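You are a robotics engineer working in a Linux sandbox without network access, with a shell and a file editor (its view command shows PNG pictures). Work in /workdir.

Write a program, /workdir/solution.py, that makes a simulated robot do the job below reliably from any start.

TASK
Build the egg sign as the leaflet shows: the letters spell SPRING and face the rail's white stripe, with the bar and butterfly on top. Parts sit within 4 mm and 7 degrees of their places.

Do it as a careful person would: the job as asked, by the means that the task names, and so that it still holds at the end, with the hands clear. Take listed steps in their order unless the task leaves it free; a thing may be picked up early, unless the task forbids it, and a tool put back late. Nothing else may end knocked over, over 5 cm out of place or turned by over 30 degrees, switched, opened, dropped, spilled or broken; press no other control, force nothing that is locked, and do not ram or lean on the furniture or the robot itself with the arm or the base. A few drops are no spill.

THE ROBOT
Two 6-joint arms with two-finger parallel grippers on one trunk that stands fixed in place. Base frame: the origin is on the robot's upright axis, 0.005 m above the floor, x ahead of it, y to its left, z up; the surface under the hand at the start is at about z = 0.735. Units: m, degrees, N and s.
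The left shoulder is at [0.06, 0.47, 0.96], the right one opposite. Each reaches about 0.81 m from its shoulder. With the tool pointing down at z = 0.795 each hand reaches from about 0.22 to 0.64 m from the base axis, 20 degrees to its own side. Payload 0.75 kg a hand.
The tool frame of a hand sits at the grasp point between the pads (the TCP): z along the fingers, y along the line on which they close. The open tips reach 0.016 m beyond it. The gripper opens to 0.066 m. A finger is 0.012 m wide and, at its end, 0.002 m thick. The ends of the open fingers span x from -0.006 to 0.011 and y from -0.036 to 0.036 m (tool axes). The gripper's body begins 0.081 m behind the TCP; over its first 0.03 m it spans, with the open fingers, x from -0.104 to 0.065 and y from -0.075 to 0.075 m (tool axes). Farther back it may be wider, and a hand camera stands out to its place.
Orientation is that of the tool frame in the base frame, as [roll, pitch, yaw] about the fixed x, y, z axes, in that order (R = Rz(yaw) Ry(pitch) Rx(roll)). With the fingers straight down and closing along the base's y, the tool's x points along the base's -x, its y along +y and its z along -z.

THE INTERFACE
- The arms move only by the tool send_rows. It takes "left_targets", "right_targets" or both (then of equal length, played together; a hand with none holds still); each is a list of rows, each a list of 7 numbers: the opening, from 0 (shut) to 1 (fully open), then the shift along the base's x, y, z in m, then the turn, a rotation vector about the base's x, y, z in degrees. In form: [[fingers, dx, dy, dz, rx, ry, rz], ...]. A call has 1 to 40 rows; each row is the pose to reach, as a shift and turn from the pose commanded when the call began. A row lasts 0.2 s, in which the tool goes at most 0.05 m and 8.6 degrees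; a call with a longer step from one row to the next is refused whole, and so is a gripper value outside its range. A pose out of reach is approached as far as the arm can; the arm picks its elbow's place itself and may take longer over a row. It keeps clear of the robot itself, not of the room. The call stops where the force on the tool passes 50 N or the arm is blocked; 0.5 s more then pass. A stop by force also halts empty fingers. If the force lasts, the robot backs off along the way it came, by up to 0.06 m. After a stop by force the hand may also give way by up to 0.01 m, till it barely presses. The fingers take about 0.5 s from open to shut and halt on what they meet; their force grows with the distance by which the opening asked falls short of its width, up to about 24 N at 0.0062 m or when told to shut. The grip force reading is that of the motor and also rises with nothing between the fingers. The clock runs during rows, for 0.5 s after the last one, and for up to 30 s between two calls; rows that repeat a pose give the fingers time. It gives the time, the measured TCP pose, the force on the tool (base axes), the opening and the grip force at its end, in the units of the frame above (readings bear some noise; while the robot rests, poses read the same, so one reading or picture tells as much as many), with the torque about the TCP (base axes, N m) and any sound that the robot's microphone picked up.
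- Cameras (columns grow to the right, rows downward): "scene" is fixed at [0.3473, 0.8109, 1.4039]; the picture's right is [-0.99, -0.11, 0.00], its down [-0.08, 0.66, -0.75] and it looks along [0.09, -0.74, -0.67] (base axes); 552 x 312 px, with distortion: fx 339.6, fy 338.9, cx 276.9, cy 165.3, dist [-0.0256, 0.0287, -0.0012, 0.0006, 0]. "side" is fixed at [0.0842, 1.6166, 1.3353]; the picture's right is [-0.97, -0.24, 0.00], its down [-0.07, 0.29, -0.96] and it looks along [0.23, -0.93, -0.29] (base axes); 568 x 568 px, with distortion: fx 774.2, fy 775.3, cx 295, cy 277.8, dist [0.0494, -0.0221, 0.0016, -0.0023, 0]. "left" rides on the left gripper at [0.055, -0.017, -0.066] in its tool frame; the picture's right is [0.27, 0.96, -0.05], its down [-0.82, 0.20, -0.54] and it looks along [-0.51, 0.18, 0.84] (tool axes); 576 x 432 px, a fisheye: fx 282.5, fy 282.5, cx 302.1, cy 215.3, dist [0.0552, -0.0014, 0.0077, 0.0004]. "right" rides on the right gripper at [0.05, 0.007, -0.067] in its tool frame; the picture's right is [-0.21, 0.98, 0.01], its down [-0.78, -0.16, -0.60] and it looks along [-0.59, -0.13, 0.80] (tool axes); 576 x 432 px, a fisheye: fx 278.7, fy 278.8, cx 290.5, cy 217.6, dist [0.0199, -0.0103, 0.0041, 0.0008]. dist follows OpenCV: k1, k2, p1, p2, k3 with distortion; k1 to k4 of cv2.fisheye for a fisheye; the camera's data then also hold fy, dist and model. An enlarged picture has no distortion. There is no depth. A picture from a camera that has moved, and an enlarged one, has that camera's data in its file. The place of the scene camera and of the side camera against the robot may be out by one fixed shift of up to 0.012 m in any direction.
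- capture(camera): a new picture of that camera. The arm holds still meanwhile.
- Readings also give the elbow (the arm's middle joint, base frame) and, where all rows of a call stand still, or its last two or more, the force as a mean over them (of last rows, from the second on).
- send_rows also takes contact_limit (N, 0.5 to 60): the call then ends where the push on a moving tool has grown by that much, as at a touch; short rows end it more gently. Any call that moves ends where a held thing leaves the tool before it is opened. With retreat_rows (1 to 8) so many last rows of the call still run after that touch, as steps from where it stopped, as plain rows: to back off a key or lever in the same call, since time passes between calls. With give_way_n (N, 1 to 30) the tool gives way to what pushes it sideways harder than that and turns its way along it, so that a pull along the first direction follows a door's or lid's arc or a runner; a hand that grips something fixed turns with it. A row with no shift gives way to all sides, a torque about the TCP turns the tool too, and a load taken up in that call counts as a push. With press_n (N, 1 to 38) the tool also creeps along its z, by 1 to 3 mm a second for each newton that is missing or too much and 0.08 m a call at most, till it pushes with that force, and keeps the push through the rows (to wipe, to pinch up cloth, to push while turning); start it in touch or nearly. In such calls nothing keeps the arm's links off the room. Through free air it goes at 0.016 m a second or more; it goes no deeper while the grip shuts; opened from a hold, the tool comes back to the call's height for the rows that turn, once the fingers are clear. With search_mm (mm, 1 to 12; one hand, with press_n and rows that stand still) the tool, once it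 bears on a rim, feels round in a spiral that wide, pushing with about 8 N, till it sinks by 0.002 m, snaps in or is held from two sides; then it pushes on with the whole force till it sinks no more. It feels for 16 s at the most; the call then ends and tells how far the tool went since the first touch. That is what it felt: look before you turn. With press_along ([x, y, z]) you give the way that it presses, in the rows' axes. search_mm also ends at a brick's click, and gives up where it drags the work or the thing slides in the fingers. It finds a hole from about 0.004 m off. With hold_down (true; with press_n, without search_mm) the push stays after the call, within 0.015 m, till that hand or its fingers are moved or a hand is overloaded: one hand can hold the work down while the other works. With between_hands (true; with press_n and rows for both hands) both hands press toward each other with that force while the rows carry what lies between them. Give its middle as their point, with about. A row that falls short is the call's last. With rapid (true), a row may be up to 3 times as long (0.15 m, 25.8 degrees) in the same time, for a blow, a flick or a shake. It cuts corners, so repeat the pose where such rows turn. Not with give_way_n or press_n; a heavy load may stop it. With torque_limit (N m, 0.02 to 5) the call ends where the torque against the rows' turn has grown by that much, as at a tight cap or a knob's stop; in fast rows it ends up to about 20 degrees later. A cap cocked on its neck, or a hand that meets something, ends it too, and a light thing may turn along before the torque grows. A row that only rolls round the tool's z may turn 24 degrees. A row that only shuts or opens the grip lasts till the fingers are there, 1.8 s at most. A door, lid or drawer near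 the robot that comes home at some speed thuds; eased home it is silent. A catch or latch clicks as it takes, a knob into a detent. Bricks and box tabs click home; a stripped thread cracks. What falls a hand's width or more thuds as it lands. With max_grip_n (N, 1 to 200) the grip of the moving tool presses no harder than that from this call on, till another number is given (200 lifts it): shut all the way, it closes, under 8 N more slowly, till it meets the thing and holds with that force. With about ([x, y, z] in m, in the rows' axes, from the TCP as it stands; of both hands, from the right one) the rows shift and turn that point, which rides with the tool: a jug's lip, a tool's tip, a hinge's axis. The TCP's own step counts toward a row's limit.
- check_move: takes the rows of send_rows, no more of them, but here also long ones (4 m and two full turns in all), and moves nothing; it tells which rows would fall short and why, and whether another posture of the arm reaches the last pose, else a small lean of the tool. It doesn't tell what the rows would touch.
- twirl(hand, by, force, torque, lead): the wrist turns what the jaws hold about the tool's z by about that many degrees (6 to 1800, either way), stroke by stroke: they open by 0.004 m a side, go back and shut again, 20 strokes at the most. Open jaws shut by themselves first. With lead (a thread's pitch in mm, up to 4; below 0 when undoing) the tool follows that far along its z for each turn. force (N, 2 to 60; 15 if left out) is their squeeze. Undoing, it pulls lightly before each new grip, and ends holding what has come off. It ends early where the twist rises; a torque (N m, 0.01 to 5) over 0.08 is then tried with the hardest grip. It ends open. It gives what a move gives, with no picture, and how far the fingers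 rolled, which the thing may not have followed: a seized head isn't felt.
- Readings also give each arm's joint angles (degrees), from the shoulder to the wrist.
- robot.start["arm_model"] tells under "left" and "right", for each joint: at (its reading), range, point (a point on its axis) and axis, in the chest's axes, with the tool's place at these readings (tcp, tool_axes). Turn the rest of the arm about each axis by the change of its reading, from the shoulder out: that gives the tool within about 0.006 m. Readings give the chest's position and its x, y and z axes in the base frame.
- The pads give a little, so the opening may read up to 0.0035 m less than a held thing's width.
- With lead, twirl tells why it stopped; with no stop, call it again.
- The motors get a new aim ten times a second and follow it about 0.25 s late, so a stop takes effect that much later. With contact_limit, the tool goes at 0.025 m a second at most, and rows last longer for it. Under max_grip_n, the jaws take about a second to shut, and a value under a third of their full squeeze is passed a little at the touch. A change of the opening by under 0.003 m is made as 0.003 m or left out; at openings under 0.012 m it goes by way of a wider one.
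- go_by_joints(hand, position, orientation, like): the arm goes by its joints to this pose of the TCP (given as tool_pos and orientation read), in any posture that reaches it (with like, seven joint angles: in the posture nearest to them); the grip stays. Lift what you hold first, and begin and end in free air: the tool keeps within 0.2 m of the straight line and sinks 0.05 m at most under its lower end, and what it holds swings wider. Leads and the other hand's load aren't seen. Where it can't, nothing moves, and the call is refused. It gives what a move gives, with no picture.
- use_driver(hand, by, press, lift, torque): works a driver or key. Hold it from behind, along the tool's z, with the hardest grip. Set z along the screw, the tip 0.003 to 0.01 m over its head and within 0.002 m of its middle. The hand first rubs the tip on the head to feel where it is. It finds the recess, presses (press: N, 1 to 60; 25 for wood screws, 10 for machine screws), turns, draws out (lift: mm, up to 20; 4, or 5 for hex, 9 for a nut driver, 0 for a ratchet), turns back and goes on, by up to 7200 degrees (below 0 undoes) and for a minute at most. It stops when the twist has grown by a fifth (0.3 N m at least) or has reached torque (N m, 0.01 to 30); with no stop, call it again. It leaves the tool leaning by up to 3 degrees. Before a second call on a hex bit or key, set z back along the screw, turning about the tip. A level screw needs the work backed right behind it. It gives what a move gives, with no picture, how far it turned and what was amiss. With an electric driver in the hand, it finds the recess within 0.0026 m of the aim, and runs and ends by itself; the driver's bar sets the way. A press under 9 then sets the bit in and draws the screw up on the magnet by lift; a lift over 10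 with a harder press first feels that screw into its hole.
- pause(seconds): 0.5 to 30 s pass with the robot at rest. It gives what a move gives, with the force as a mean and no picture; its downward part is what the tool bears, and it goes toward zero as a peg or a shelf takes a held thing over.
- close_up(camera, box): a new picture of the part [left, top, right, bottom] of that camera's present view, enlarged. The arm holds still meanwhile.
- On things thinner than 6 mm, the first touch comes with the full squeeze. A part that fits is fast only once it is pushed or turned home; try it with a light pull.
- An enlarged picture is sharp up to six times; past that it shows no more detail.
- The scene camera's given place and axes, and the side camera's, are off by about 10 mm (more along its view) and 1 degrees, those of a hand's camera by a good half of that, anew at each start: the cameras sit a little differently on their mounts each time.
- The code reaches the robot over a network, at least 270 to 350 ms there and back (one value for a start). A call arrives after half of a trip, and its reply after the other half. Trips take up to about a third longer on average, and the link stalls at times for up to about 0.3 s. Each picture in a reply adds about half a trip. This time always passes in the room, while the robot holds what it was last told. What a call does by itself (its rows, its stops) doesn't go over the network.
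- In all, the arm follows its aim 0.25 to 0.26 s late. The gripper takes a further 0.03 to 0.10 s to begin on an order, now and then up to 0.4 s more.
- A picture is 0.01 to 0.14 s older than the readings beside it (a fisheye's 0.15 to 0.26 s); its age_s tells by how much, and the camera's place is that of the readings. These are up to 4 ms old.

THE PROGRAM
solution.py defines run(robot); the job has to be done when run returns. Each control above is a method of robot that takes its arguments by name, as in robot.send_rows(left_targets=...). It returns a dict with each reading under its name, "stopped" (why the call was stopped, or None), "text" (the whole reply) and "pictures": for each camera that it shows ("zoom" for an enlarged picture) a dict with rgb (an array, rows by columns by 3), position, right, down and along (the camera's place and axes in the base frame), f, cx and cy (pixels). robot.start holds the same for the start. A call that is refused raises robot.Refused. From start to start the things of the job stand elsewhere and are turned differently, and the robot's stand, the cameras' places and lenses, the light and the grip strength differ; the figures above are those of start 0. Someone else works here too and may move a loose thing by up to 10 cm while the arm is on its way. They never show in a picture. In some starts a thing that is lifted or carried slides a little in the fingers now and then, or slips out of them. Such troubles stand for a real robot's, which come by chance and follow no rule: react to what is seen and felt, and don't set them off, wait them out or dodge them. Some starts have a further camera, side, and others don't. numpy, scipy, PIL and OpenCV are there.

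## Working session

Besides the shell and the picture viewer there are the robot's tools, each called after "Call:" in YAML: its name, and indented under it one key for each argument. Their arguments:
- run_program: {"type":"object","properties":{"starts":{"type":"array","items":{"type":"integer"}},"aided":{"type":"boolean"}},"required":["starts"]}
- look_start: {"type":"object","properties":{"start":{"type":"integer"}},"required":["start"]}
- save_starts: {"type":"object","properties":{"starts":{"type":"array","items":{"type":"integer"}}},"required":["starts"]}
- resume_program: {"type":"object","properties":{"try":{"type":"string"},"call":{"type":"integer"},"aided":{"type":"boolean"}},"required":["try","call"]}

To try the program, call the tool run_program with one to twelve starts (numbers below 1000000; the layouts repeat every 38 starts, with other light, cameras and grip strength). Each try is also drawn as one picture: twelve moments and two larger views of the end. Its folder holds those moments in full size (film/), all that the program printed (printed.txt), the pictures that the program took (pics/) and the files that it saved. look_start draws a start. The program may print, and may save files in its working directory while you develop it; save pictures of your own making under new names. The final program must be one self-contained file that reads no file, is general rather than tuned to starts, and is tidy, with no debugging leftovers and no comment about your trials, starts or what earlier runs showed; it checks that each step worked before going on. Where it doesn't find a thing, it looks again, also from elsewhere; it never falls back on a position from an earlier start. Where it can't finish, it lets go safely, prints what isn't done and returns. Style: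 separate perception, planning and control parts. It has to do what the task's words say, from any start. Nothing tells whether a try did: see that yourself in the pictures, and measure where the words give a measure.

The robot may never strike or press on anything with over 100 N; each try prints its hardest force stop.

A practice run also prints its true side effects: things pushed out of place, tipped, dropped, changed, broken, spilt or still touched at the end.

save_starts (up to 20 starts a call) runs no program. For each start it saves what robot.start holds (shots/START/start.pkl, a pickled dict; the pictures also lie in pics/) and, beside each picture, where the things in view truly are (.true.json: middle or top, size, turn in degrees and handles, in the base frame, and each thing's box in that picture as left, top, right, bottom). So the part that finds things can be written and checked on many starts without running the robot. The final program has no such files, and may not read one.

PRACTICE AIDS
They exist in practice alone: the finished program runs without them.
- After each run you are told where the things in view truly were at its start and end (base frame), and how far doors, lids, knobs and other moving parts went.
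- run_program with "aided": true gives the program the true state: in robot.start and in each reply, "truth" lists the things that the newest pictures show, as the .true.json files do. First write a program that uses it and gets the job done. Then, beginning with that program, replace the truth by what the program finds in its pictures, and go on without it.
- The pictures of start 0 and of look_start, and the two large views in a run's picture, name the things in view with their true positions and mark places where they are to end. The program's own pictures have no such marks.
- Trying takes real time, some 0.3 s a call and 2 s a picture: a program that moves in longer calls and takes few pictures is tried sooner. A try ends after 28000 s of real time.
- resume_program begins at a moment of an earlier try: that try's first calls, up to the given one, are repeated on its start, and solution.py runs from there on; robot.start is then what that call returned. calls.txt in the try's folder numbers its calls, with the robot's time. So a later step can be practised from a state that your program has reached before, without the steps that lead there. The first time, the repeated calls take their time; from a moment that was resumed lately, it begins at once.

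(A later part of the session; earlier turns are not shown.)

```bash
cd /workdir && cat src/g_plan.py
```

```text
# ====================================================================== planning: grasps and slides

# Costs: of taking a part anew, of a hold that lacks a little room or reach, and of one that isn't worth a try.
REGRASP = 4.0
UNWORKABLE = 20.0
HOPELESS = 45.0


@dataclass(eq=False)
class Grasp:
    """A way to hold a body: the tool's pose in the body's frame, the width between the pads, how far the fingers
    open to take it or leave it, and how awkward it is."""
    pose: np.ndarray
    width: float
    opening: float
    cost: float = 0.0


def pinches(body, point, width, headings, leans, cost=0.0, spare=16 * MM, short=0.0, roll=0):
    """Grasps at a point of the drawing, or short of it. The first of the leans is the best. Angles are in degrees."""
    return [Grasp(shift(*(np.array(point) * body.mm)) @ tool_down(heading * DEG, lean * DEG, roll * DEG)
                  @ shift(*(-PAD - Z * short)), width * body.mm, min(width * body.mm + spare, FULL_OPENING),
                  cost + ((abs(lean) - leans[0]) / 45) ** 2)
            for heading in headings for lean in leans]


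def turns(count):
    return np.array([turn(Z * 2 * np.pi * k / count) for k in range(count)])


@dataclass(eq=False)
class Step:
    """A part and the seat where it belongs.
    depth   how far it sinks in          tips    the points that go in first, in its own frame
    search  how widely it feels round    grasps  how it can be held
    alike   turns that leave it alike    stops   seats where it can be set down to be taken anew
    loose   turns that the closing fingers may give it"""
    part: Body
    seat: Seat
    depth: float
    tips: np.ndarray
    search: float
    grasps: list
    alike: np.ndarray
    stops: tuple = ()
    loose: tuple = (np.eye(4),)

    def __post_init__(self):
        self.done = False
        self.seats = [self.seat, *self.stops] + [self.part.parent] * (self.part.carrier is not None and not self.stops)

    @property
    def mouths(self):
        return carry(self.seat.pose, self.tips + Z * self.depth)

    @property
    def held_tip(self):
        """The middle of the tips, in the frame of the tool that holds the part."""
        return carry(self.part.state, self.tips.mean(0))

    def errors(self):
        """How far each tip is from home, in the seat's axes, and by what angle the part is turned."""
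        places = inverse(self.seat.pose) @ self.part.pose @ self.alike
        angles = norm(rotation_vector(places) * (1, 1, len(self.alike) < 3))
        nearest = angles.argmin()
        return carry(places[nearest], self.tips) - self.tips, angles[nearest]

    @property
    def entered(self):
        offsets = self.errors()[0]
        return offsets[:, 2].max() < self.depth - 2.5 * MM and norm(offsets[:, :2]).max() < 4 * MM

    def check(self):
        """Notes whether the part is home. Once it was, it takes a clear miss to undo that."""
        offsets, angle = self.errors()
        miss = max(norm(offsets / (3.5 * MM, 3.5 * MM, 2.5 * MM)).max(), angle / (6 * DEG))
        self.done = self.part.parent is self.seat and miss < (2 if self.done else 1)
        return self.done


def egg_step(egg, seat, stops):
    by_faces = pinches(egg, (0, 0, 38), 8, (0, 180), (10, 0, 20, 30, 40, 50))
    by_faces += pinches(egg, (0, 0, 27), 8, (0, 180), (45, 37, 55), 1.5, short=17 * MM)
    by_edges = pinches(egg, (0, 0, 22), 42.5, (90, -90), (35, 50), 2, 14 * MM)
    lying = pinches(egg, (0, 0, 21), 42.5, (90, -90), (90, -90, 70, -70, 110, -110), 2, 14 * MM, 4.5 * MM)
    return Step(egg, seat, 14 * egg.mm, np.array([(0, 0, -14)]) * egg.mm, 1.5 * MM, by_faces + by_edges + lying,
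                turns(1), stops)


def spindle_step(spindle, seat):
    by_top = pinches(spindle, (0, 0, SPINDLE_HEIGHT - 7), 16, [0], (20, 5, 35, 45, 55, 65))
    by_middle = pinches(spindle, (0, 0, SPINDLE_HEIGHT / 2), 16, [0], (90, -90, 65, 45), 2, short=1 * MM)
    upside_down = shift(z=SPINDLE_HEIGHT * spindle.mm) @ turn(X * np.pi)
    return Step(spindle, seat, PEG * spindle.mm, np.array([(0, 0, -PEG)]) * spindle.mm, 0.8 * MM, by_top + by_middle,
                np.concatenate([turns(24), upside_down @ turns(24)]))


def bar_step(bar, seat):
    grasps = [grasp for x in (0, 20, 40)
              for grasp in pinches(bar, (-x, 0, 0), 24, [0], (0, 12, 24, 36), x / 30, short=3 * MM)]
    for x, (roll, width, short) in itertools.product((-26, 26), ((90, 14, 4), (-90, 14, 4), (180, 24, 3))):
        grasps += pinches(bar, (x, 0, 0), width, [0], (0, 15, 30), 1, 22 * MM, short * MM, roll)
    tips = box((-HOLE_X, HOLE_X), [0], [-BAR_SIZE[2] / 2]) * bar.mm
    return Step(bar, seat, PEG * bar.mm, tips, 1.0 * MM, grasps, turns(2),
                loose=tuple(turn(X * angle * DEG) for angle in (0, 10, -10, 20, -20)))


def butterfly_step(butterfly, seat):
    by_faces = pinches(butterfly, (0, 0, 25), 8, [0], (10, 0, 20, 30, 40))
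    by_edges = pinches(butterfly, (0, 0, 36), 57.4, [90], (20, 35, 50), 2.5)
    lying = pinches(butterfly, (0, 0, 12), 44, [90], (90, -90, 70, -70, 110, -110), 2, 14 * MM, 4.5 * MM)
    return Step(butterfly, seat, 10 * butterfly.mm, np.array([(0, 0, -10)]) * butterfly.mm, 1.2 * MM,
                by_faces + by_edges + lying, turns(2))


def leaflet_steps(world):
    rail, top = world.rail, RAIL_SIZE[2]
    slots = [Seat(rail, (x, 0, top)) for x in SLOT_XS]
    stops = (*slots, *(Seat(world.letter_board, place) for place in EGG_SEATS))
    return [*(egg_step(egg, slot, stops) for egg, slot in zip(world.eggs, slots)),
            *(spindle_step(spindle, Seat(rail, (x, 0, top))) for spindle, x in zip(world.spindles, (-HOLE_X, HOLE_X))),
            bar_step(world.bar, Seat(rail, (0, 0, top + SPINDLE_HEIGHT + BAR_SIZE[2] / 2))),
            butterfly_step(world.butterfly, Seat(world.bar, (0, 0, BAR_SIZE[2] / 2)))]


@dataclass(eq=False)
class Hold:
    """An arm with a grasp, on a body that is thought of as turned by `spin`."""
    arm: Arm
    grasp: Grasp
    spin: np.ndarray
    cost: float = 0.0

    def tool(self, where):
        return where @ self.spin @ self.grasp.pose

    def over(self, step, height):
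        """The tool's pose that has the part, as it now sits in the fingers, so high over home."""
        return step.seat.pose @ shift(z=height) @ self.spin @ inverse(step.part.state)


def cheapest(costs):
    return np.unravel_index(costs.argmin(), costs.shape)


def reach_costs(arm, tools, lift=0.0):
    spare = np.minimum(arm.spare_reach(tools), arm.spare_reach(shift(z=lift) @ tools)) if lift else arm.spare_reach(tools)
    return np.where(spare > 6 * MM, (np.maximum(0.03 - spare, 0) / 0.024) ** 2, UNWORKABLE + 150 * (6 * MM - spare))


def room_costs(room):
    return np.where(room > 1 * MM, (np.maximum(0.008 - room, 0) / 0.007) ** 2, UNWORKABLE + 3000 * (1 * MM - room))


def rim(body, spacing=0.02):
    """Points round a body's footprint, in its own frame."""
    corners = body.shape.corners[:, :2] * body.mm
    hull = corners[ConvexHull(corners).vertices]
    sides = [np.linspace(a, b, int(norm(b - a) / spacing) + 1, endpoint=False) for a, b in zip(hull, np.roll(hull, -1, 0))]
    return level(np.vstack(sides), 4 * MM)


def carry_each(frames, points):
    return points @ np.swapaxes(frames[..., :3, :3], -1, -2) + frames[..., None, :3, 3]


def stand_in(body, where):
    return Body(body.name, body.shape, body.scale, where)


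def trailed(body, point, pull, count=6):
    """The poses through which a lying body trails behind a point of it that is pulled."""
    where, centre, places = body.pose, body.corners.mean(0), []
    for _ in range(count):
        lever = point - centre
        swing = np.cross(lever, pull / count)[2] / (1.4 * lever @ lever + 0.02 ** 2)
        move = shift(*(point + pull / count)) @ turn(Z * swing) @ shift(*-point)
        where, point, centre = move @ where, carry(move, point), carry(move, centre)
        places.append(where)
    return np.array(places)


class Planner:
    """Chooses arms and grasps, and where to slide the rail so that the arms can reach."""

    def __init__(self, world, room, arms):
        self.world, self.room, self.arms = world, room, arms

    # ---- grasps

    def hand_costs(self, arm, tools, grasps, obstacles):
        """How tight it is for the hand at poses given as (..., grasp, 4, 4)."""
        costs = np.zeros(tools.shape[:-2])
        openings = np.array([grasp.opening for grasp in grasps])
        for opening in set(openings):
            some = tools[..., openings == opening, :, :]
            centres, radii = arm_balls(arm, some.reshape(-1, 4, 4), hand_balls(arm, opening))
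            tips = radii < 4 * MM
            radii = np.where(tips, -3 * MM, radii)
            room = np.minimum(gaps(centres, radii, obstacles), self.room.table_gaps(centres, radii))
            clutter = np.minimum(self.room.clutter_gaps(centres, radii) - 0.03, 0)
            costs[..., openings == opening] = (room_costs(room) + np.minimum((clutter / 0.04) ** 2, 3)).reshape(some.shape[:-2])
        return costs

    @staticmethod
    def tools(step, where):
        """The tool's poses, (like turn, grasp, 4, 4), with the part at this pose."""
        return where @ step.alike[:, None] @ np.array([grasp.pose for grasp in step.grasps])

    def holding_costs(self, step, where):
        """What it costs to hold the step's part at this pose, as (arm, like turn, grasp)."""
        tools = self.tools(step, where)
        obstacles = [body for body in self.world.known if body is not step.part] + [self.room.trunk]
        return np.array([self.hand_costs(arm, tools, step.grasps, obstacles) + reach_costs(arm, tools, step.depth + 8 * MM)
                         for arm in self.arms]) + [grasp.cost / 2 for grasp in step.grasps]

    def taking_costs(self, step, where):
        """What it costs to take the part at this pose, as (arm, turn, grasp), and these turns."""
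        spins = np.concatenate([turned @ step.alike for turned in step.loose])
        extra = np.repeat(norm(rotation_vector(np.array(step.loose))) / (12 * DEG), len(step.alike)) ** 2
        return self.holding_costs(replace(step, alike=spins), where) + extra[:, None], spins

    def detours(self, step):
        """The steps that would set the part down at a free stop."""
        return [replace(step, seat=seat, alike=spin[None]) for seat in step.stops for spin in turns(2)
                if self.world.occupant(seat) in (None, step.part)]

    def costs_to_go(self, step, regrasps):
        """What it costs to bring the part home from each hold, as (arm, grasp), taking it anew so often at most."""
        costs = put = self.holding_costs(step, step.seat.pose).min(1)
        for _ in range(regrasps):
            swaps = self.swap_costs(step, self.arms[0], tuple(step.grasps)).min(1)
            stops = [self.holding_costs(detour, detour.seat.pose).min(1) for detour in self.detours(step)]
            costs = np.min([put, [(swaps + costs[1]).min(1), (swaps.T + costs[0]).min(1)],
                            *(there + REGRASP + (there + costs).min() for there in stops)], axis=0)
        return costs

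    def first_hold(self, step):
        take, spins = self.taking_costs(step, step.part.pose)
        total = take + self.costs_to_go(step, 0)[:, None]
        if total.min() > REGRASP:
            total = take + self.costs_to_go(step, 2)[:, None]
        arm, spin, grasp = cheapest(total)
        return Hold(self.arms[arm], step.grasps[grasp], spins[spin], total.min())

    def next_hold(self, step, arm):
        """What is to be done with the part in this hand, as a step and a hold: by this hand over the seat of the
        step or of a detour, or by the other hand, which is then to take it over."""
        side = self.arms.index(arm)
        now = Grasp(inverse(step.part.state), arm.opening, min(arm.opening + 16 * MM, FULL_OPENING))

        def putting(leg, later=0.0):
            costs = self.holding_costs(replace(leg, grasps=[now]), leg.seat.pose)[side, :, 0] + later
            return leg, Hold(arm, now, leg.alike[costs.argmin()], costs.min())

        options = [putting(step)]
        if options[0][1].cost > REGRASP:
            to_go = self.costs_to_go(step, 1)
            options += [putting(detour, REGRASP + (self.holding_costs(detour, detour.seat.pose).min(1) + to_go).min())
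                        for detour in self.detours(step)]
            total = self.swap_costs(step, arm, (now,))[0] + to_go[1 - side]
            spin, grasp = cheapest(total)
            options.append((step, Hold(arm.other, step.grasps[grasp], step.alike[spin], total.min())))
        return min(options, key=lambda option: option[1].cost)

    def bare_spot(self, arm):
        """The tool's pose that has the held part just over the table, as flat and as far from other things as can be."""
        part = arm.held
        turned = np.array([tool_down(heading * DEG, lean * DEG) for heading in range(0, 360, 30) for lean in (0, 20, 40)])
        corners = carry_each(turned @ part.state, part.shape.corners * part.mm)
        turned[:, :2, 3] = -corners[..., :2].mean(1)
        turned[:, 2, 3] = self.world.height + 4 * MM - np.minimum(corners[..., 2].min(1), -0.02)
        spots = GRID[::6, ::6][beyond(self.room.desk, GRID[::6, ::6]) < -0.03]
        tools = np.concatenate([shift(*spot) @ turned for spot in spots])
        centres, radii = arm_balls(arm, tools, np.vstack([hand_balls(arm, FULL_OPENING), part_balls(part, part.state)]))
        room = gaps(centres, radii, [body for body in self.world.known if body is not part] + [self.room.trunk])
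        height = carry_each(tools @ part.state, part.shape.core * part.mm)[..., 2].mean(1)
        return tools[(self.posture_costs(arm, tools) + room_costs(room / 5) + 30 * height).argmin()]

    # ---- changing hands

    def meetings(self, giver, giving, taking, spots):
        """Poses in the air for a part that two tools hold, (..., pose, 4, 4), such that each comes from its own side."""
        across = unit(taking[..., :3, 2] - giving[..., :3, 2] + (1e-4, 2e-4, 3e-4)) * giver.sign
        up = unit(np.cross(across, (0.31, 0.53, 0.79)))
        frames = poses(np.stack([np.cross(across, up), across, up], -1), (giving + taking)[..., :3, 3] / 2)
        places = [shift(x, y, self.world.height + height) @ turn(Y * angle * DEG)
                  for x, y, height in spots for angle in range(0, 360, 20)]
        return np.array(places) @ inverse(frames)[..., None, :, :]

    @staticmethod
    def posture_costs(arm, tools):
        """A wrist that is nearly straight or near a stop is hard to steer."""
        q, limits = arm.kinematics.solve(tools)[0], arm.kinematics
        margin = np.minimum(q - limits.low, limits.high - q)[..., 3:].min(-1)
        return reach_costs(arm, tools) + 3 * np.maximum(1 - margin / (35 * DEG), 0) ** 2 + (q[..., 3] / (150 * DEG)) ** 4

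    @functools.lru_cache(maxsize=None)
    def swap_costs(self, step, giver, grasps):
        """What it costs to hand the part over from each of these grasps, as (given, like turn, taken)."""
        giving = np.array([grasp.pose for grasp in grasps])
        taking = self.tools(step, np.eye(4))
        theirs = np.array([hand_balls(giver.other, grasp.opening) for grasp in step.grasps])
        centres = carry_each(taking, theirs[..., :3])
        costs = np.full((len(grasps), *taking.shape[:2]), 5 * UNWORKABLE)
        for given, grasp in enumerate(grasps):
            ours = np.vstack([hand_balls(giver, opening) for opening in (grasp.width, grasp.opening)])
            distances = (cdist(centres.reshape(-1, 3), carry(grasp.pose, ours[:, :3])) - ours[:, 3]).min(1)
            room = (distances.reshape(centres.shape[:-1]) - theirs[..., 3]).min(-1)
            some = room > 5 * MM
            places = self.meetings(giver, giving[given], taking[some], [(0.4, 0, 0.25)])
            postures = (self.posture_costs(giver, places @ giving[given])
                        + self.posture_costs(giver.other, places @ taking[some][:, None]))
            costs[given][some] = REGRASP + postures.min(1) + np.maximum(2 - room[some] / (8 * MM), 0)
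        awkward = np.array([grasp.cost for grasp in grasps])[:, None, None] + [grasp.cost for grasp in step.grasps]
        return costs + awkward / 4

    def meeting(self, part, hold):
        """Where the part is to be held for the other hand to take it."""
        giver, giving, taking = hold.arm.other, inverse(part.state), hold.tool(np.eye(4))
        places = self.meetings(giver, giving, taking, box((0.34, 0.4, 0.46), (-0.08, 0, 0.08), (0.14, 0.2, 0.26, 0.33)))
        costs = 3 * places[:, 2, 3] + 20 * np.maximum(beyond(self.room.desk, places[:, :3, 3]) + 0.06, 0)
        for arm, tool in ((giver, giving), (hold.arm, taking)):
            for tools in (places @ tool, places @ tool @ shift(z=-0.06)):
                centres, radii = arm_balls(arm, tools, self.room.balls(arm))
                costs = costs + self.posture_costs(arm, tools) + room_costs(self.room.fixed_gaps(centres, radii, part) - 0.02)
        return places[costs.argmin()]

    # ---- drawing things nearer

    def drag(self, step):
        """How a fingertip best draws a lying part nearer, as the arm, the tool's pose and the pull; None if it can't."""
        part, world = step.part, self.world
        obstacles = [body for body in world.known if body is not part]
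        balls = part_balls(part, np.eye(4))
        points = carry(part.pose, step.tips * X) if part is world.bar else part.corners.mean(0)[None]
        points[:, 2] = world.height + 2 * balls[0, 3]
        fingertip = Grasp(shift(*-FINGERTIP), 0, 0)
        snug = min(gaps(carry_each(part.pose[None], balls[:, :3]), balls[:, 3], obstacles)[0], 0) - 2 * MM
        best, best_cost = None, self.taking_costs(step, part.pose)[0].min() - 1
        for arm, point in itertools.product(self.arms, points):
            outward = np.arctan2(*(point - arm.kinematics.shoulder)[1::-1])
            tools = np.array([shift(*point) @ tool_down(outward + aside * DEG, lean * DEG) @ spin @ fingertip.pose
                              for aside in (0, -25, 25) for lean in (10, 20, 30, 40, 48) for spin in turns(2)])
            for bearing, distance in itertools.product((-60, -30, 0, 30, 60), (0.03, 0.05, 0.08, 0.11, 0.14)):
                pull = -distance * about_z(outward + bearing * DEG)[:, 0]
                ways = np.array([shift(*(pull * share)) @ tools for share in (0, 0.5, 1)])
                pressing = (reach_costs(arm, ways, 0.03) + self.hand_costs(arm, ways[:, :, None], [fingertip], obstacles)[..., 0]).max(0)
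                places = trailed(part, point, pull)
                if (pressing.min() < UNWORKABLE and beyond(self.room.desk, places[-1, :3, 3]) < 0.05
                        and gaps(carry_each(places, balls[:, :3]), balls[:, 3], obstacles).min() > snug):
                    cost = pressing.min() / 2 + self.taking_costs(step, places[-1])[0].min() + 5 * distance
                    if cost < best_cost:
                        best, best_cost = (arm, tools[pressing.argmin()], pull), cost
        return best

    def prospects(self, steps, moves):
        """What each step would cost after each of these moves of the rail, as (step, move)."""
        rail, done, result = self.world.rail, {}, []
        for step in steps:
            goal = Seat(done.get(step.seat.body, step.seat.body), step.seat.place).pose
            sign = [*done.values(), *(body for body in self.world.group(rail) if body is not step.part and body not in done)]
            tools = self.tools(step, goal)
            take = self.taking_costs(step, step.part.pose)[0].min(1)
            put = np.stack([(self.hand_costs(arm, tools, step.grasps, sign)
                             + reach_costs(arm, moves[:, None, None] @ tools, step.depth + 8 * MM)).min(1)
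                            for arm in self.arms], 1) + [grasp.cost / 2 for grasp in step.grasps]
            result.append(np.minimum((take + put).min((1, 2)), take.min() + put.min((1, 2)) + 1.5 * REGRASP))
            done[step.part] = stand_in(step.part, goal)
        return np.array(result)

    def handles(self):
        """The rail is too wide for the gripper, so it is held by the wall between an empty slot and its side."""
        rail = self.world.rail
        width, top = (RAIL_SIZE[1] - SLOT_SIZE[1]) / 2, RAIL_SIZE[2]
        return [grasp for x in SLOT_XS if self.world.occupant(Seat(rail, (x, 0, top))) is None for side in (-1, 1)
                for grasp in pinches(rail, (x, side * (RAIL_SIZE[1] - width) / 2, top + 1), width, (0, 180),
                                     (0, 15, 30, 40), abs(x) / 200, 5 * MM)]

    def crowding(self, places):
        """How far the rail at these poses would lack room from other things or stand out over the known table."""
        world = self.world
        points = carry_each(places, rim(world.rail))
        lack = np.maximum(beyond(self.room.desk, points).max(-1) - 0.03, beyond(self.room.desk, places[..., :3, 3]) + 0.03)
        for body in world.known + [self.room.trunk]:
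            if body is not world.rail and body.parent in (world.table, None):
                lack = np.maximum(lack, 0.015 - beyond(ConvexHull(body.corners[:, :2]).equations, points).min(-1))
        return lack

    def slide(self, steps):
        """The rail's best slide for the steps to come, as the hold on it and its goal; None if none helps."""
        rail = self.world.rail
        now = rail.pose
        if self.prospects(steps, np.eye(4)[None]).max() < REGRASP:
            return None
        offsets = box(np.arange(-0.32, 0.13, 0.02), np.arange(-0.32, 0.33, 0.02), np.arange(-120, 121, 10) * DEG)

        def places(some, share=1.0):
            return poses(about_z(some[:, 2] * share) @ now[:3, :3], now[:3, 3] + level(some[:, :2] * share, 0))

        at_first = max(self.crowding(now[None])[0], 0)
        for share in np.linspace(1, 0.1, 10):
            offsets = offsets[self.crowding(places(offsets, share)) < 1 * MM + (at_first + 5 * MM) * (share < 1)]
        handles = self.handles()
        if not len(offsets) or not handles:
            return None
        held = np.array([handle.pose for handle in handles])
        obstacles = [body for body in self.world.known if body is not rail] + [self.room.trunk]
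        holding = np.array([self.hand_costs(arm, now @ held, handles, obstacles) + reach_costs(arm, now @ held, 0.02)
                            + np.max([reach_costs(arm, places(offsets, share)[:, None] @ held) for share in (0.3, 0.6, 1)], 0)
                            for arm in self.arms]) + [handle.cost for handle in handles]
        possible = holding.min((0, 2)) < UNWORKABLE
        if not possible.any():
            return None
        offsets, holding = offsets[possible], holding[:, possible]
        costs = self.prospects(steps, np.concatenate([places(offsets) @ inverse(now), np.eye(4)[None]])).sum(0)
        gains = costs[-1] - costs[:-1] - holding.min((0, 2)) - 3 * norm(offsets[:, :2]) - 1.5 * np.abs(offsets[:, 2])
        best = gains.argmax()
        arm, handle = cheapest(holding[:, best])
        return (Hold(self.arms[arm], handles[handle], np.eye(4)), places(offsets[[best]])[0]) if gains[best] > 3 else None
```

```bash
cd /workdir && cat src/h_task.py
```

```text
# ====================================================================== task

# Where a hand looks over the table, for the left one: x, y, height over the table, heading and lean in degrees.
LOOKOUTS = [(0.28, 0.12, 0.39, -15, 2), (0.30, 0.30, 0.40, 0, 4), (0.48, 0.42, 0.37, -80, 8), (0.42, 0.17, 0.35, 70, 0)]
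MORE_LOOKOUTS = [(0.42, 0.35, 0.42, 0, 18), (0.40, 0.12, 0.39, -15, 20), (0.32, 0.55, 0.40, 0, 8),
                 (0.26, 0.15, 0.38, 0, -8)]
PARKING = (0.26, 0.46, 0.38, 0, 0)
MOST_SURVEYS = 3
MOST_ACTIONS = 30
PATIENCE = 4


def around(centre, half):
    return centre + box(*[(-half, half)] * 3)


class Builder:
    def __init__(self, robot):
        self.troubles = (Trouble, robot.Refused)
        self.arms = left, right = [Arm(robot, side) for side in ('left', 'right')]
        left.other, right.other = right, left
        self.world = self.eyes = self.room = self.planner = None
        self.steps, self.missing, self.unchecked = [], [], set()
        self.setbacks, self.last_trouble = 0, 'it does not stay in its seat'

    def step_of(self, part):
        return next(step for step in self.steps if step.part is part)

    # ---- getting about

    def lookout(self, arm, x, y, height, heading, lean):
        return shift(x, y * arm.sign, self.world.height + height) @ tool_down(heading * arm.sign * DEG, lean * DEG)

    def park(self, arm):
        goal = self.lookout(arm, *PARKING)
        if norm(goal[:3, 3] - arm.tool.position) > 0.05:
            self.travel(arm, goal, right_of_way=False)

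    def travel(self, arm, goal, right_of_way=True):
        waypoints, lack = self.room.route(arm, goal)
        if lack > 3 * MM and right_of_way and arm.other.held is None:
            self.park(arm.other)
            waypoints, lack = self.room.route(arm, goal)
        log('lack', lack=lack / MM) if lack > 3 * MM else None
        if lack > 15 * MM:
            raise Trouble('the %s arm has no clear way' % arm.side)
        arm.glide(waypoints)
        if not arm.command_known:
            arm.synchronise()

    def stand_by(self, arm):
        """Takes a held part out of the way, over the table on the arm's own side."""
        shoulder = arm.kinematics.shoulder
        outward = min((body.position - shoulder for body in self.world.bases), key=norm)[:2]
        place = shoulder[:2] + unit(outward) * min(norm(outward), 0.5)
        self.travel(arm, shift(*place, self.world.height + 0.24) @ tool_down(np.arctan2(*outward[::-1])))

    def back_off(self, arm):
        """Draws a hand straight out from among the things: upward where it holds a part, else along its fingers."""
        start = arm.tool.pose
        tools = np.array([start @ shift(z=-far) if arm.held is None else shift(z=far) @ start
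                          for far in np.arange(7) * 0.01])
        room = np.minimum(self.room.fixed_gaps(*arm_balls(arm, tools, self.room.balls(arm)), arm.held), 0.012)
        best = np.where(arm.spare_reach(tools) > 0, room, -1).argmax()
        if best:
            arm.move_straight(tools[best], speed=0.15, free=False)

    def make_way(self, arm, tools):
        centres, radii = arm_balls(arm, np.array(tools), self.room.balls(arm))
        if arm.other.held is None and self.room.arm_gaps(centres, radii, arm.other, [arm.other.tool.pose]).min() < 0.02:
            self.park(arm.other)

    def free_arms(self, point):
        """The empty hands, the one nearer to the point first."""
        return sorted((arm for arm in self.arms if arm.held is None), key=lambda arm: norm(point - arm.kinematics.shoulder))

    # ---- looking

    def find_rail(self):
        for lookout, arm in itertools.product(LOOKOUTS + MORE_LOOKOUTS, self.arms):
            self.travel(arm, self.lookout(arm, *lookout))
            if self.eyes.calibrate(self.eyes.picture(arm)):
                return arm
            self.park(arm)
        raise Trouble('the rail cannot be found')

    def calibrate(self, arm):
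        """Looks at the whole rail from three sides, which tells the errors of the arm's joints."""
        rail = self.world.rail
        outward = unit((rail.position - arm.kinematics.shoulder) * (1, 1, 0))
        good = 0
        for bearing in (0, 70, -70, -35, 35, 0):
            self.watch(arm, carry(rail.drawing, RAIL_TOP * (1.2, 2, 1)), about_z(bearing * DEG) @ outward - 1.5 * Z)
            good += self.eyes.calibrate(self.eyes.picture(arm))
            log('calibrate', good=good, errors=(arm.errors.state[:6] / DEG).round(1))
            if good == 3:
                return
        raise Trouble('the views of the %s camera do not agree' % arm.side)

    def find_kit(self, views):
        """Tells whether all of the kit is now known."""
        world, eyes = self.world, self.eyes
        stock = {world.letter_board: (world.eggs, EGG_SEATS),
                 world.spindle_board: (world.spindles + [world.butterfly], SPINDLE_SEATS + [BUTTERFLY_SEAT])}
        for board, (parts, places) in stock.items():
            if board not in world.known and eyes.find(board, views) and not eyes.stock(board, parts, places, views):
                eyes.forget(board)
        for body in world.known:
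            eyes.learn_paint(body, views)
        world.bar.paints = world.rail.paints
        return all(board in world.known for board in stock) and eyes.find(world.bar, views)

    def survey(self):
        """Starts afresh: calibrates the arms and finds the kit."""
        self.world = world = World()
        self.eyes = Eyes(self.arms, world)
        self.room = Room(world, self.arms)
        self.planner = Planner(world, self.room, self.arms)
        for arm in sorted(self.arms, key=lambda arm: -abs(arm.tool.position[1])):
            arm.synchronise()
            self.park(arm)
        first = self.find_rail()
        views = []
        for lookouts in (LOOKOUTS, MORE_LOOKOUTS):
            for arm in (first, first.other):
                self.park(arm.other)
                if lookouts is LOOKOUTS:
                    self.calibrate(arm)
                for lookout in lookouts:
                    self.travel(arm, self.lookout(arm, *lookout))
                    views += self.look([arm], [])
            if self.find_kit(views):
                self.room.mark_out(views)
                self.steps, self.unchecked = leaflet_steps(world), set(world.two_sided)
                return
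        raise Trouble('the kit cannot be found')

    def watch(self, arm, points, direction, other_tools=()):
        """Brings a hand's camera to where it sees the points, about along the direction or against it.
        After each setback it favours another side."""
        favour = about_z(2.4 * self.setbacks)[:, 0] * 0.4 * (self.setbacks > 0)

        def cost(sights, distances):
            return 1 - np.abs(sights @ unit(direction)) + sights @ favour + distances

        goal = self.room.viewpoint(arm, points, cost, other_tools)
        if goal is None:
            self.park(arm)
        else:
            self.travel(arm, goal)

    def look(self, arms, wanted, *close_ups, strict=True):
        views = self.eyes.pictures(arms, close_ups)
        lost = self.eyes.update(views, wanted)
        log('look', lost=[body.name for body in lost], views=views, known=self.world.known)
        if lost and strict:
            self.missing += [body for body in lost if all(body is not arm.held for arm in self.arms)]
            raise Trouble('lost sight of the ' + lost[0].name)
        return views

    def search(self, body):
        """Looks for a thing round the place where it was, then over the whole table."""
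        world, eyes = self.world, self.eyes
        centre = np.r_[body.position[:2], world.height + 0.03]
        seats = []
        if body not in world.bases:
            self.note_lost(body)
            seats = [seat for seat in self.step_of(body).seats if world.occupant(seat) is None]
            self.unchecked |= {body} & world.two_sided
        arms = self.free_arms(centre)
        if arms[0].other.held is not None:
            self.stand_by(arms[0].other)
        else:
            self.park(arms[0].other)
        outward = unit((centre - arms[0].kinematics.shoulder) * (1, 1, 0))
        region = centre + box((-0.1, 0, 0.1), (-0.1, 0, 0.1), [0])
        moves = [functools.partial(self.watch, arms[0], region, outward + side * np.cross(Z, outward) - 2 * Z)
                 for side in (-1, 1)]
        moves += [functools.partial(self.travel, arm, self.lookout(arm, *lookout))
                  for lookouts in (LOOKOUTS, MORE_LOOKOUTS) for arm in arms for lookout in lookouts]
        views = []
        for move in moves:
            move()
            views = views[-2:] + eyes.pictures(move.args[:1])
            eyes.update(views[-1:], [])
            if len(views) > 1 and (eyes.find_seated(body, views, seats) or eyes.find(body, views)):
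                self.missing = [other for other in self.missing if other is not body]
                return
        raise Trouble('the %s cannot be found' % body.name)

    def check_sides(self, part):
        """Finds on which face an egg has its letter, or the bar its slot; so too for the eggs near it."""
        bar = part is self.world.bar
        arm = self.free_arms(part.position)[0]
        parts = [part] + [egg for egg in self.world.eggs if egg in self.unchecked and egg is not part
                          and part.carrier is not None and egg.carrier is part.carrier]

        def face(body):
            return carry(body.drawing, box((-30, 0, 30), [0], [0]) if bar else box((-12, 12), [0], (10, 38)))

        views = []
        if bar:
            for side in (-1, 1):
                length = carry(part.drawing, box(np.linspace(-190, 190, 5), [0], [0]))
                self.watch(arm, length, side * np.cross(Z, part.pose[:3, 0]) - Z)
                views += self.look([arm], [], *(around(part.point(x), 0.04) for x in (-HOLE_X, 0, HOLE_X)))
            if not self.eyes.find_lie(part, views):
                self.missing.append(part)
                raise Trouble('the bar is not where it seemed')
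        else:
            self.watch(arm, np.vstack([face(body) for body in parts + [part] * 6]), part.pose[:3, 1])
            views += self.look([arm], [part], np.vstack([body.corners for body in parts]))
        self.unchecked -= {body for body in parts if self.eyes.correct_side(body, views)}

    # ---- handling

    def grip(self, body, hold):
        arm, grasp = hold.arm, hold.grasp

        def goal(short=0.0):
            return hold.tool(body.pose) @ shift(z=-short)

        planned = goal()
        self.make_way(arm, [goal(), goal(0.1)])
        self.travel(arm, goal(0.06))
        arm.set_fingers(grasp.opening)
        self.look([arm], [body])
        if (np.abs(difference(goal(), planned)) > spreads(20, 15)).any():
            self.unchecked |= {body} & self.world.two_sided
            raise Trouble('the %s has moved' % body.name)
        arm.move_straight(goal(0.032))
        self.look([arm], [body], around(carry(goal(), PAD), 0.025))
        arm.settle(goal(0.030), PAD, 1.5, 1.5, 2)
        arm.move_straight(goal(0.012), speed=0.2)
        arm.settle(goal(0.012), PAD, 1.2, 1.2, 2)
        arm.move_straight(goal(), speed=0.15, free=False)
        arm.settle(goal(), PAD, 1.5, 1.5, 2)
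        log('grip', arm=arm, miss=arm.miss(goal(), PAD))
        arm.set_fingers(0)
        log('shut', arm=arm, width=grasp.width)
        if abs(arm.opening + 0.7 * MM - grasp.width) > 3.5 * MM:
            self.eyes.belief.doubt(body, sliding(3, 3))
            self.let_go(arm, grasp.opening)
            raise Trouble('the fingers missed the %s' % body.name)

    def let_go(self, arm, opening):
        arm.relax()
        arm.set_fingers(opening)
        arm.held = None
        arm.move_straight(arm.tool.pose @ shift(z=-0.055), speed=0.4)
        arm.set_fingers(FULL_OPENING)

    def note_held(self, part, hold):
        self.eyes.place(part, hold.arm.tool.pose @ inverse(hold.grasp.pose), hold.arm.tool, spreads(1.5, 2))
        hold.arm.held = part

    def note_lost(self, part):
        part.put(part.pose)
        self.eyes.forget(part)
        self.missing.append(part)

    def slide_rail(self, hold, goal):
        arm, rail = hold.arm, self.world.rail
        self.grip(rail, hold)
        tools = [hold.tool(between(rail.pose, goal, share)) for share in np.linspace(0.1, 1, 10)]
        try:
            self.make_way(arm, tools)
            arm.move_straight(*tools, speed=0.25, free=False)
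            log('slid', arm=arm, miss=arm.miss(tools[-1], PAD))
        finally:
            end = arm.tool.pose @ inverse(hold.grasp.pose)
            self.eyes.place(rail, flat_pose(*end[:2, 3], yaw_of(end), self.world.height), self.world.table, sliding(4, 3))
            self.let_go(arm, hold.grasp.opening)
        arm.move_straight(arm.tool.pose @ shift(z=-0.07), speed=0.6)
        self.look([arm], [rail])

    def drag(self, part, arm, tool, pull):
        """Presses the shut fingers on a lying part and draws it along."""
        log('== drag ' + part.name, side=arm.side, pull=pull)
        self.make_way(arm, [tool, shift(*pull) @ tool])
        self.travel(arm, shift(z=0.03) @ tool @ shift(z=-0.05))
        was = part.pose
        self.look([arm], [part])
        tool = part.pose @ inverse(was) @ tool
        arm.set_fingers(0)
        self.missing.append(part)
        arm.move_straight(shift(z=0.03) @ tool, shift(z=-3 * MM) @ tool, speed=0.15, free=False)
        arm.move_straight(shift(*(pull - 3 * MM * Z)) @ tool, speed=0.15, free=False)
        log('dragged', arm=arm)
        arm.move_straight(shift(z=0.06) @ arm.tool.pose, speed=0.2, free=False)
        arm.set_fingers(FULL_OPENING)

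    def take(self, step, hold):
        arm, part = hold.arm, step.part
        log('== take ' + part.name, side=arm.side, cost=hold.cost, grasp=step.grasps.index(hold.grasp))
        self.grip(part, hold)
        self.eyes.jostle(part)
        self.note_held(part, hold)
        start = arm.tool.pose
        arm.move_straight(shift(z=step.depth + 6 * MM) @ start, speed=0.12, free=False)
        arm.move_straight(shift(z=step.depth + 6 * MM) @ start @ shift(z=-0.045), speed=0.4)
        log('lifted', arm=arm)

    def hand_over(self, part, hold):
        giver = hold.arm.other
        log('== hand over ' + part.name, cost=hold.cost)
        goal = self.planner.meeting(part, hold) @ inverse(part.state)
        self.make_way(giver, [goal])
        self.travel(giver, goal)
        self.eyes.loosen(part, 2, 5)
        self.eyes.belief.doubt(part, spreads(2.5, 3))
        self.grip(part, hold)
        self.note_held(part, hold)
        self.let_go(giver, giver.opening + 16 * MM)

    def lay_down(self, arm):
        """Leaves the held part on a bare spot of the table."""
        part = arm.held
        log('== lay down ' + part.name)
        goal = self.planner.bare_spot(arm)
        self.make_way(arm, [goal, shift(z=0.1) @ goal])
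        self.travel(arm, shift(z=0.05) @ goal)
        arm.move_straight(goal, speed=0.15, free=False)
        self.note_lost(part)
        self.let_go(arm, FULL_OPENING)

    def sight(self, step, slip, strict=True):
        """Both cameras look at a part and its seat. It may have slipped in the fingers by these millimetres and degrees."""
        part = step.part
        if part.carrier is None:
            self.eyes.loosen(part, *slip)
        whole = [part.corners] if len(step.tips) == 1 else []
        close_ups = [np.vstack(whole + [around(mouth, 0.015)]) for mouth in step.mouths]
        views = self.look(self.arms, [part, step.seat.body], *close_ups, strict=strict)
        log('  tips', at=(step.errors()[0] / MM).round(1).tolist(), angle=step.errors()[1] / DEG)
        return views

    def bring(self, step, hold):
        """Carries a part over its seat, with the other hand's camera looking on."""
        arm, part = hold.arm, step.part
        planned = hold.over(step, 0)
        self.make_way(arm, [planned, hold.over(step, 0.12)])
        self.travel(arm, hold.over(step, step.depth + 0.012) @ shift(z=-0.03))
        spots = np.vstack([mouth + box((-6, 6), (-6, 6), (1, 10, 20, 36)) * MM for mouth in step.mouths])
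        self.watch(arm.other, spots, planned[:3, 1], [planned, hold.over(step, 0.1)])
        views = self.sight(step, (2, 5))
        if part in self.world.two_sided and self.eyes.correct_side(part, views) < 0:
            raise Trouble('the %s is held the wrong way round' % part.name)
        if (np.abs(difference(hold.over(step, 0), planned)) > spreads(20, 12)).any():
            raise Trouble('the %s or its seat has moved' % part.name)

    def enter(self, step, hold):
        """Feels the tips of the held part into their seat."""
        arm = hold.arm
        for _ in range(4):
            arm.move_straight(hold.over(step, step.depth + 5 * MM))
            self.sight(step, (0.5, 1.5))
            arm.settle(hold.over(step, step.depth + 3 * MM), step.held_tip, (1.5, 1.5, 2.5), 1.2, 2)
            arm.wiggle(hold.over(step, step.depth - 6 * MM), step.held_tip, step.search)
            self.eyes.jostle(step.seat.body)
            log('enter', arm=arm, miss=arm.miss(hold.over(step, step.depth), step.held_tip))
            if step.entered:
                self.sight(step, (1, 3))
                if step.entered:
                    return
            rise = step.depth + 5 * MM - step.errors()[0][:, 2].min()
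            arm.move_straight(shift(z=rise) @ arm.tool.pose, speed=0.2, free=False)
        raise Trouble('the %s did not find its way in' % step.part.name)

    def put(self, step, hold):
        arm = hold.arm
        log('== put ' + step.part.name, cost=hold.cost, home=step in self.steps)
        self.bring(step, hold)
        self.enter(step, hold)
        for _ in range(3):
            arm.wiggle(hold.over(step, -3 * MM), step.held_tip, 0.6 * MM, 10)
            self.eyes.jostle(step.seat.body)
            log('home', arm=arm, miss=arm.miss(hold.over(step, 0), step.held_tip))
            self.sight(step, (1, 2), strict=False)
            if step.errors()[0][:, 2].max() < 1.5 * MM:
                break
        self.eyes.place(step.part, step.seat.pose @ hold.spin, step.seat, play(step.part) + spreads((0, 0, 1), 0))
        self.let_go(arm, hold.grasp.opening)
        self.eyes.jostle(step.seat.body)
        self.sight(step, (0, 0))

    # ---- the job

    @property
    def holder(self):
        return next((arm for arm in self.arms if arm.held is not None), None)

    def steps_left(self):
        return [step for step in self.steps if not step.check()]

    def built_in(self, part):
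        world = self.world
        under_bar = part is not world.bar and part.carrier is world.rail and world.bar.carrier is world.rail
        return under_bar or len(world.group(part)) > 1

    def advance(self, steps):
        """Does the next thing that the first of these steps needs."""
        holder = self.holder
        step = steps[0] if holder is None else self.step_of(holder.held)
        if self.missing:
            return self.search(self.missing[0])
        if holder is None and self.built_in(step.part):
            raise Trouble('the %s does not sit right under the parts on top of it' % step.part.name)
        if holder is None and step.part in self.unchecked:
            return self.check_sides(step.part)
        slide = self.planner.slide(steps) if holder is None else None
        if slide:
            log('== slide', side=slide[0].arm.side, miss=difference(slide[1], self.world.rail.pose))
            return self.slide_rail(*slide)
        leg, hold = (step, self.planner.first_hold(step)) if holder is None else self.planner.next_hold(step, holder)
        drag = hold.cost >= UNWORKABLE and step.part.parent is self.world.table and self.planner.drag(step)
        if drag:
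            return self.drag(step.part, *drag)
        if hold.cost > HOPELESS:
            raise Trouble('no hand can get at the %s or its seat' % step.part.name)
        if holder is None:
            return self.take(step, hold)
        return self.put(leg, hold) if hold.arm is holder else self.hand_over(step.part, hold)

    def inspect(self):
        """Looks over the whole sign."""
        rail = self.world.rail
        parts = [step.part for step in self.steps]
        arm = self.free_arms(rail.position)[0]
        self.park(arm.other)
        self.watch(arm, np.array([part.corners.mean(0) for part in parts]), rail.pose[:3, 1])
        self.look([arm], parts, *(around(rail.point(x, 0, 85), 0.07) for x in (-115, 0, 115)))

    def regroup(self):
        """After a setback: notes a part that has left the fingers and gets the hands clear. Where setbacks pile up,
        it lays the part down to take it anew, and calibrates again."""
        for arm in sorted(self.arms, key=lambda arm: arm.held is not None):
            if arm.held is not None:
                arm.set_fingers(0)
                if arm.opening < 3 * MM:
                    self.note_lost(arm.held)
                    arm.held = None
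            self.back_off(arm)
            if arm.held is None and arm.fingers < 1:
                arm.set_fingers(FULL_OPENING)
        if self.steps and self.setbacks % PATIENCE == 0:
            if self.holder:
                self.lay_down(self.holder)
            for arm in self.arms if self.world.rail not in self.missing else []:
                self.eyes.belief.doubt(arm.errors, JOINT_DOUBT / 4)
                self.park(arm.other)
                self.calibrate(arm)

    def attempt(self, action, *arguments):
        """Tells whether the action went without trouble."""
        try:
            action(*arguments)
        except self.troubles as trouble:
            log('TROUBLE ' + str(trouble))
            self.setbacks += 1
            self.last_trouble = str(trouble)
            return False
        return True

    def build(self):
        """Works until the sign has passed its inspection, and tells whether it has."""
        actions = collections.Counter()
        while True:
            left = self.steps_left()
            log('state', builder=self) if self.steps else None
            task = left[0] if left else self.inspect if self.steps else self.survey
            self.setbacks *= task in actions
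            actions[task] += 1
            if actions[task] > (MOST_ACTIONS if left else MOST_SURVEYS):
                return False
            if not (self.attempt(self.advance, left) if left else self.attempt(task)):
                self.attempt(self.regroup) or self.attempt(self.regroup)
            elif task == self.inspect and not self.steps_left():
                return True

    def withdraw(self):
        """Lets go of what is still held and takes both hands away from the work."""
        if self.holder:
            self.attempt(self.lay_down, self.holder)
        for arm in self.arms * 2:
            self.attempt(self.back_off, arm)
            self.attempt(self.park, arm)


def run(robot):
    builder = Builder(robot)
    try:
        built = builder.build()
    finally:
        builder.withdraw()
    if built:
        print('The egg sign is built.')
    else:
        undone = [step.part.name for step in builder.steps_left()] if builder.steps else ['the whole sign']
        print('Not done: %s (%s).' % (', '.join(undone) or 'the last check', builder.last_trouble))
```

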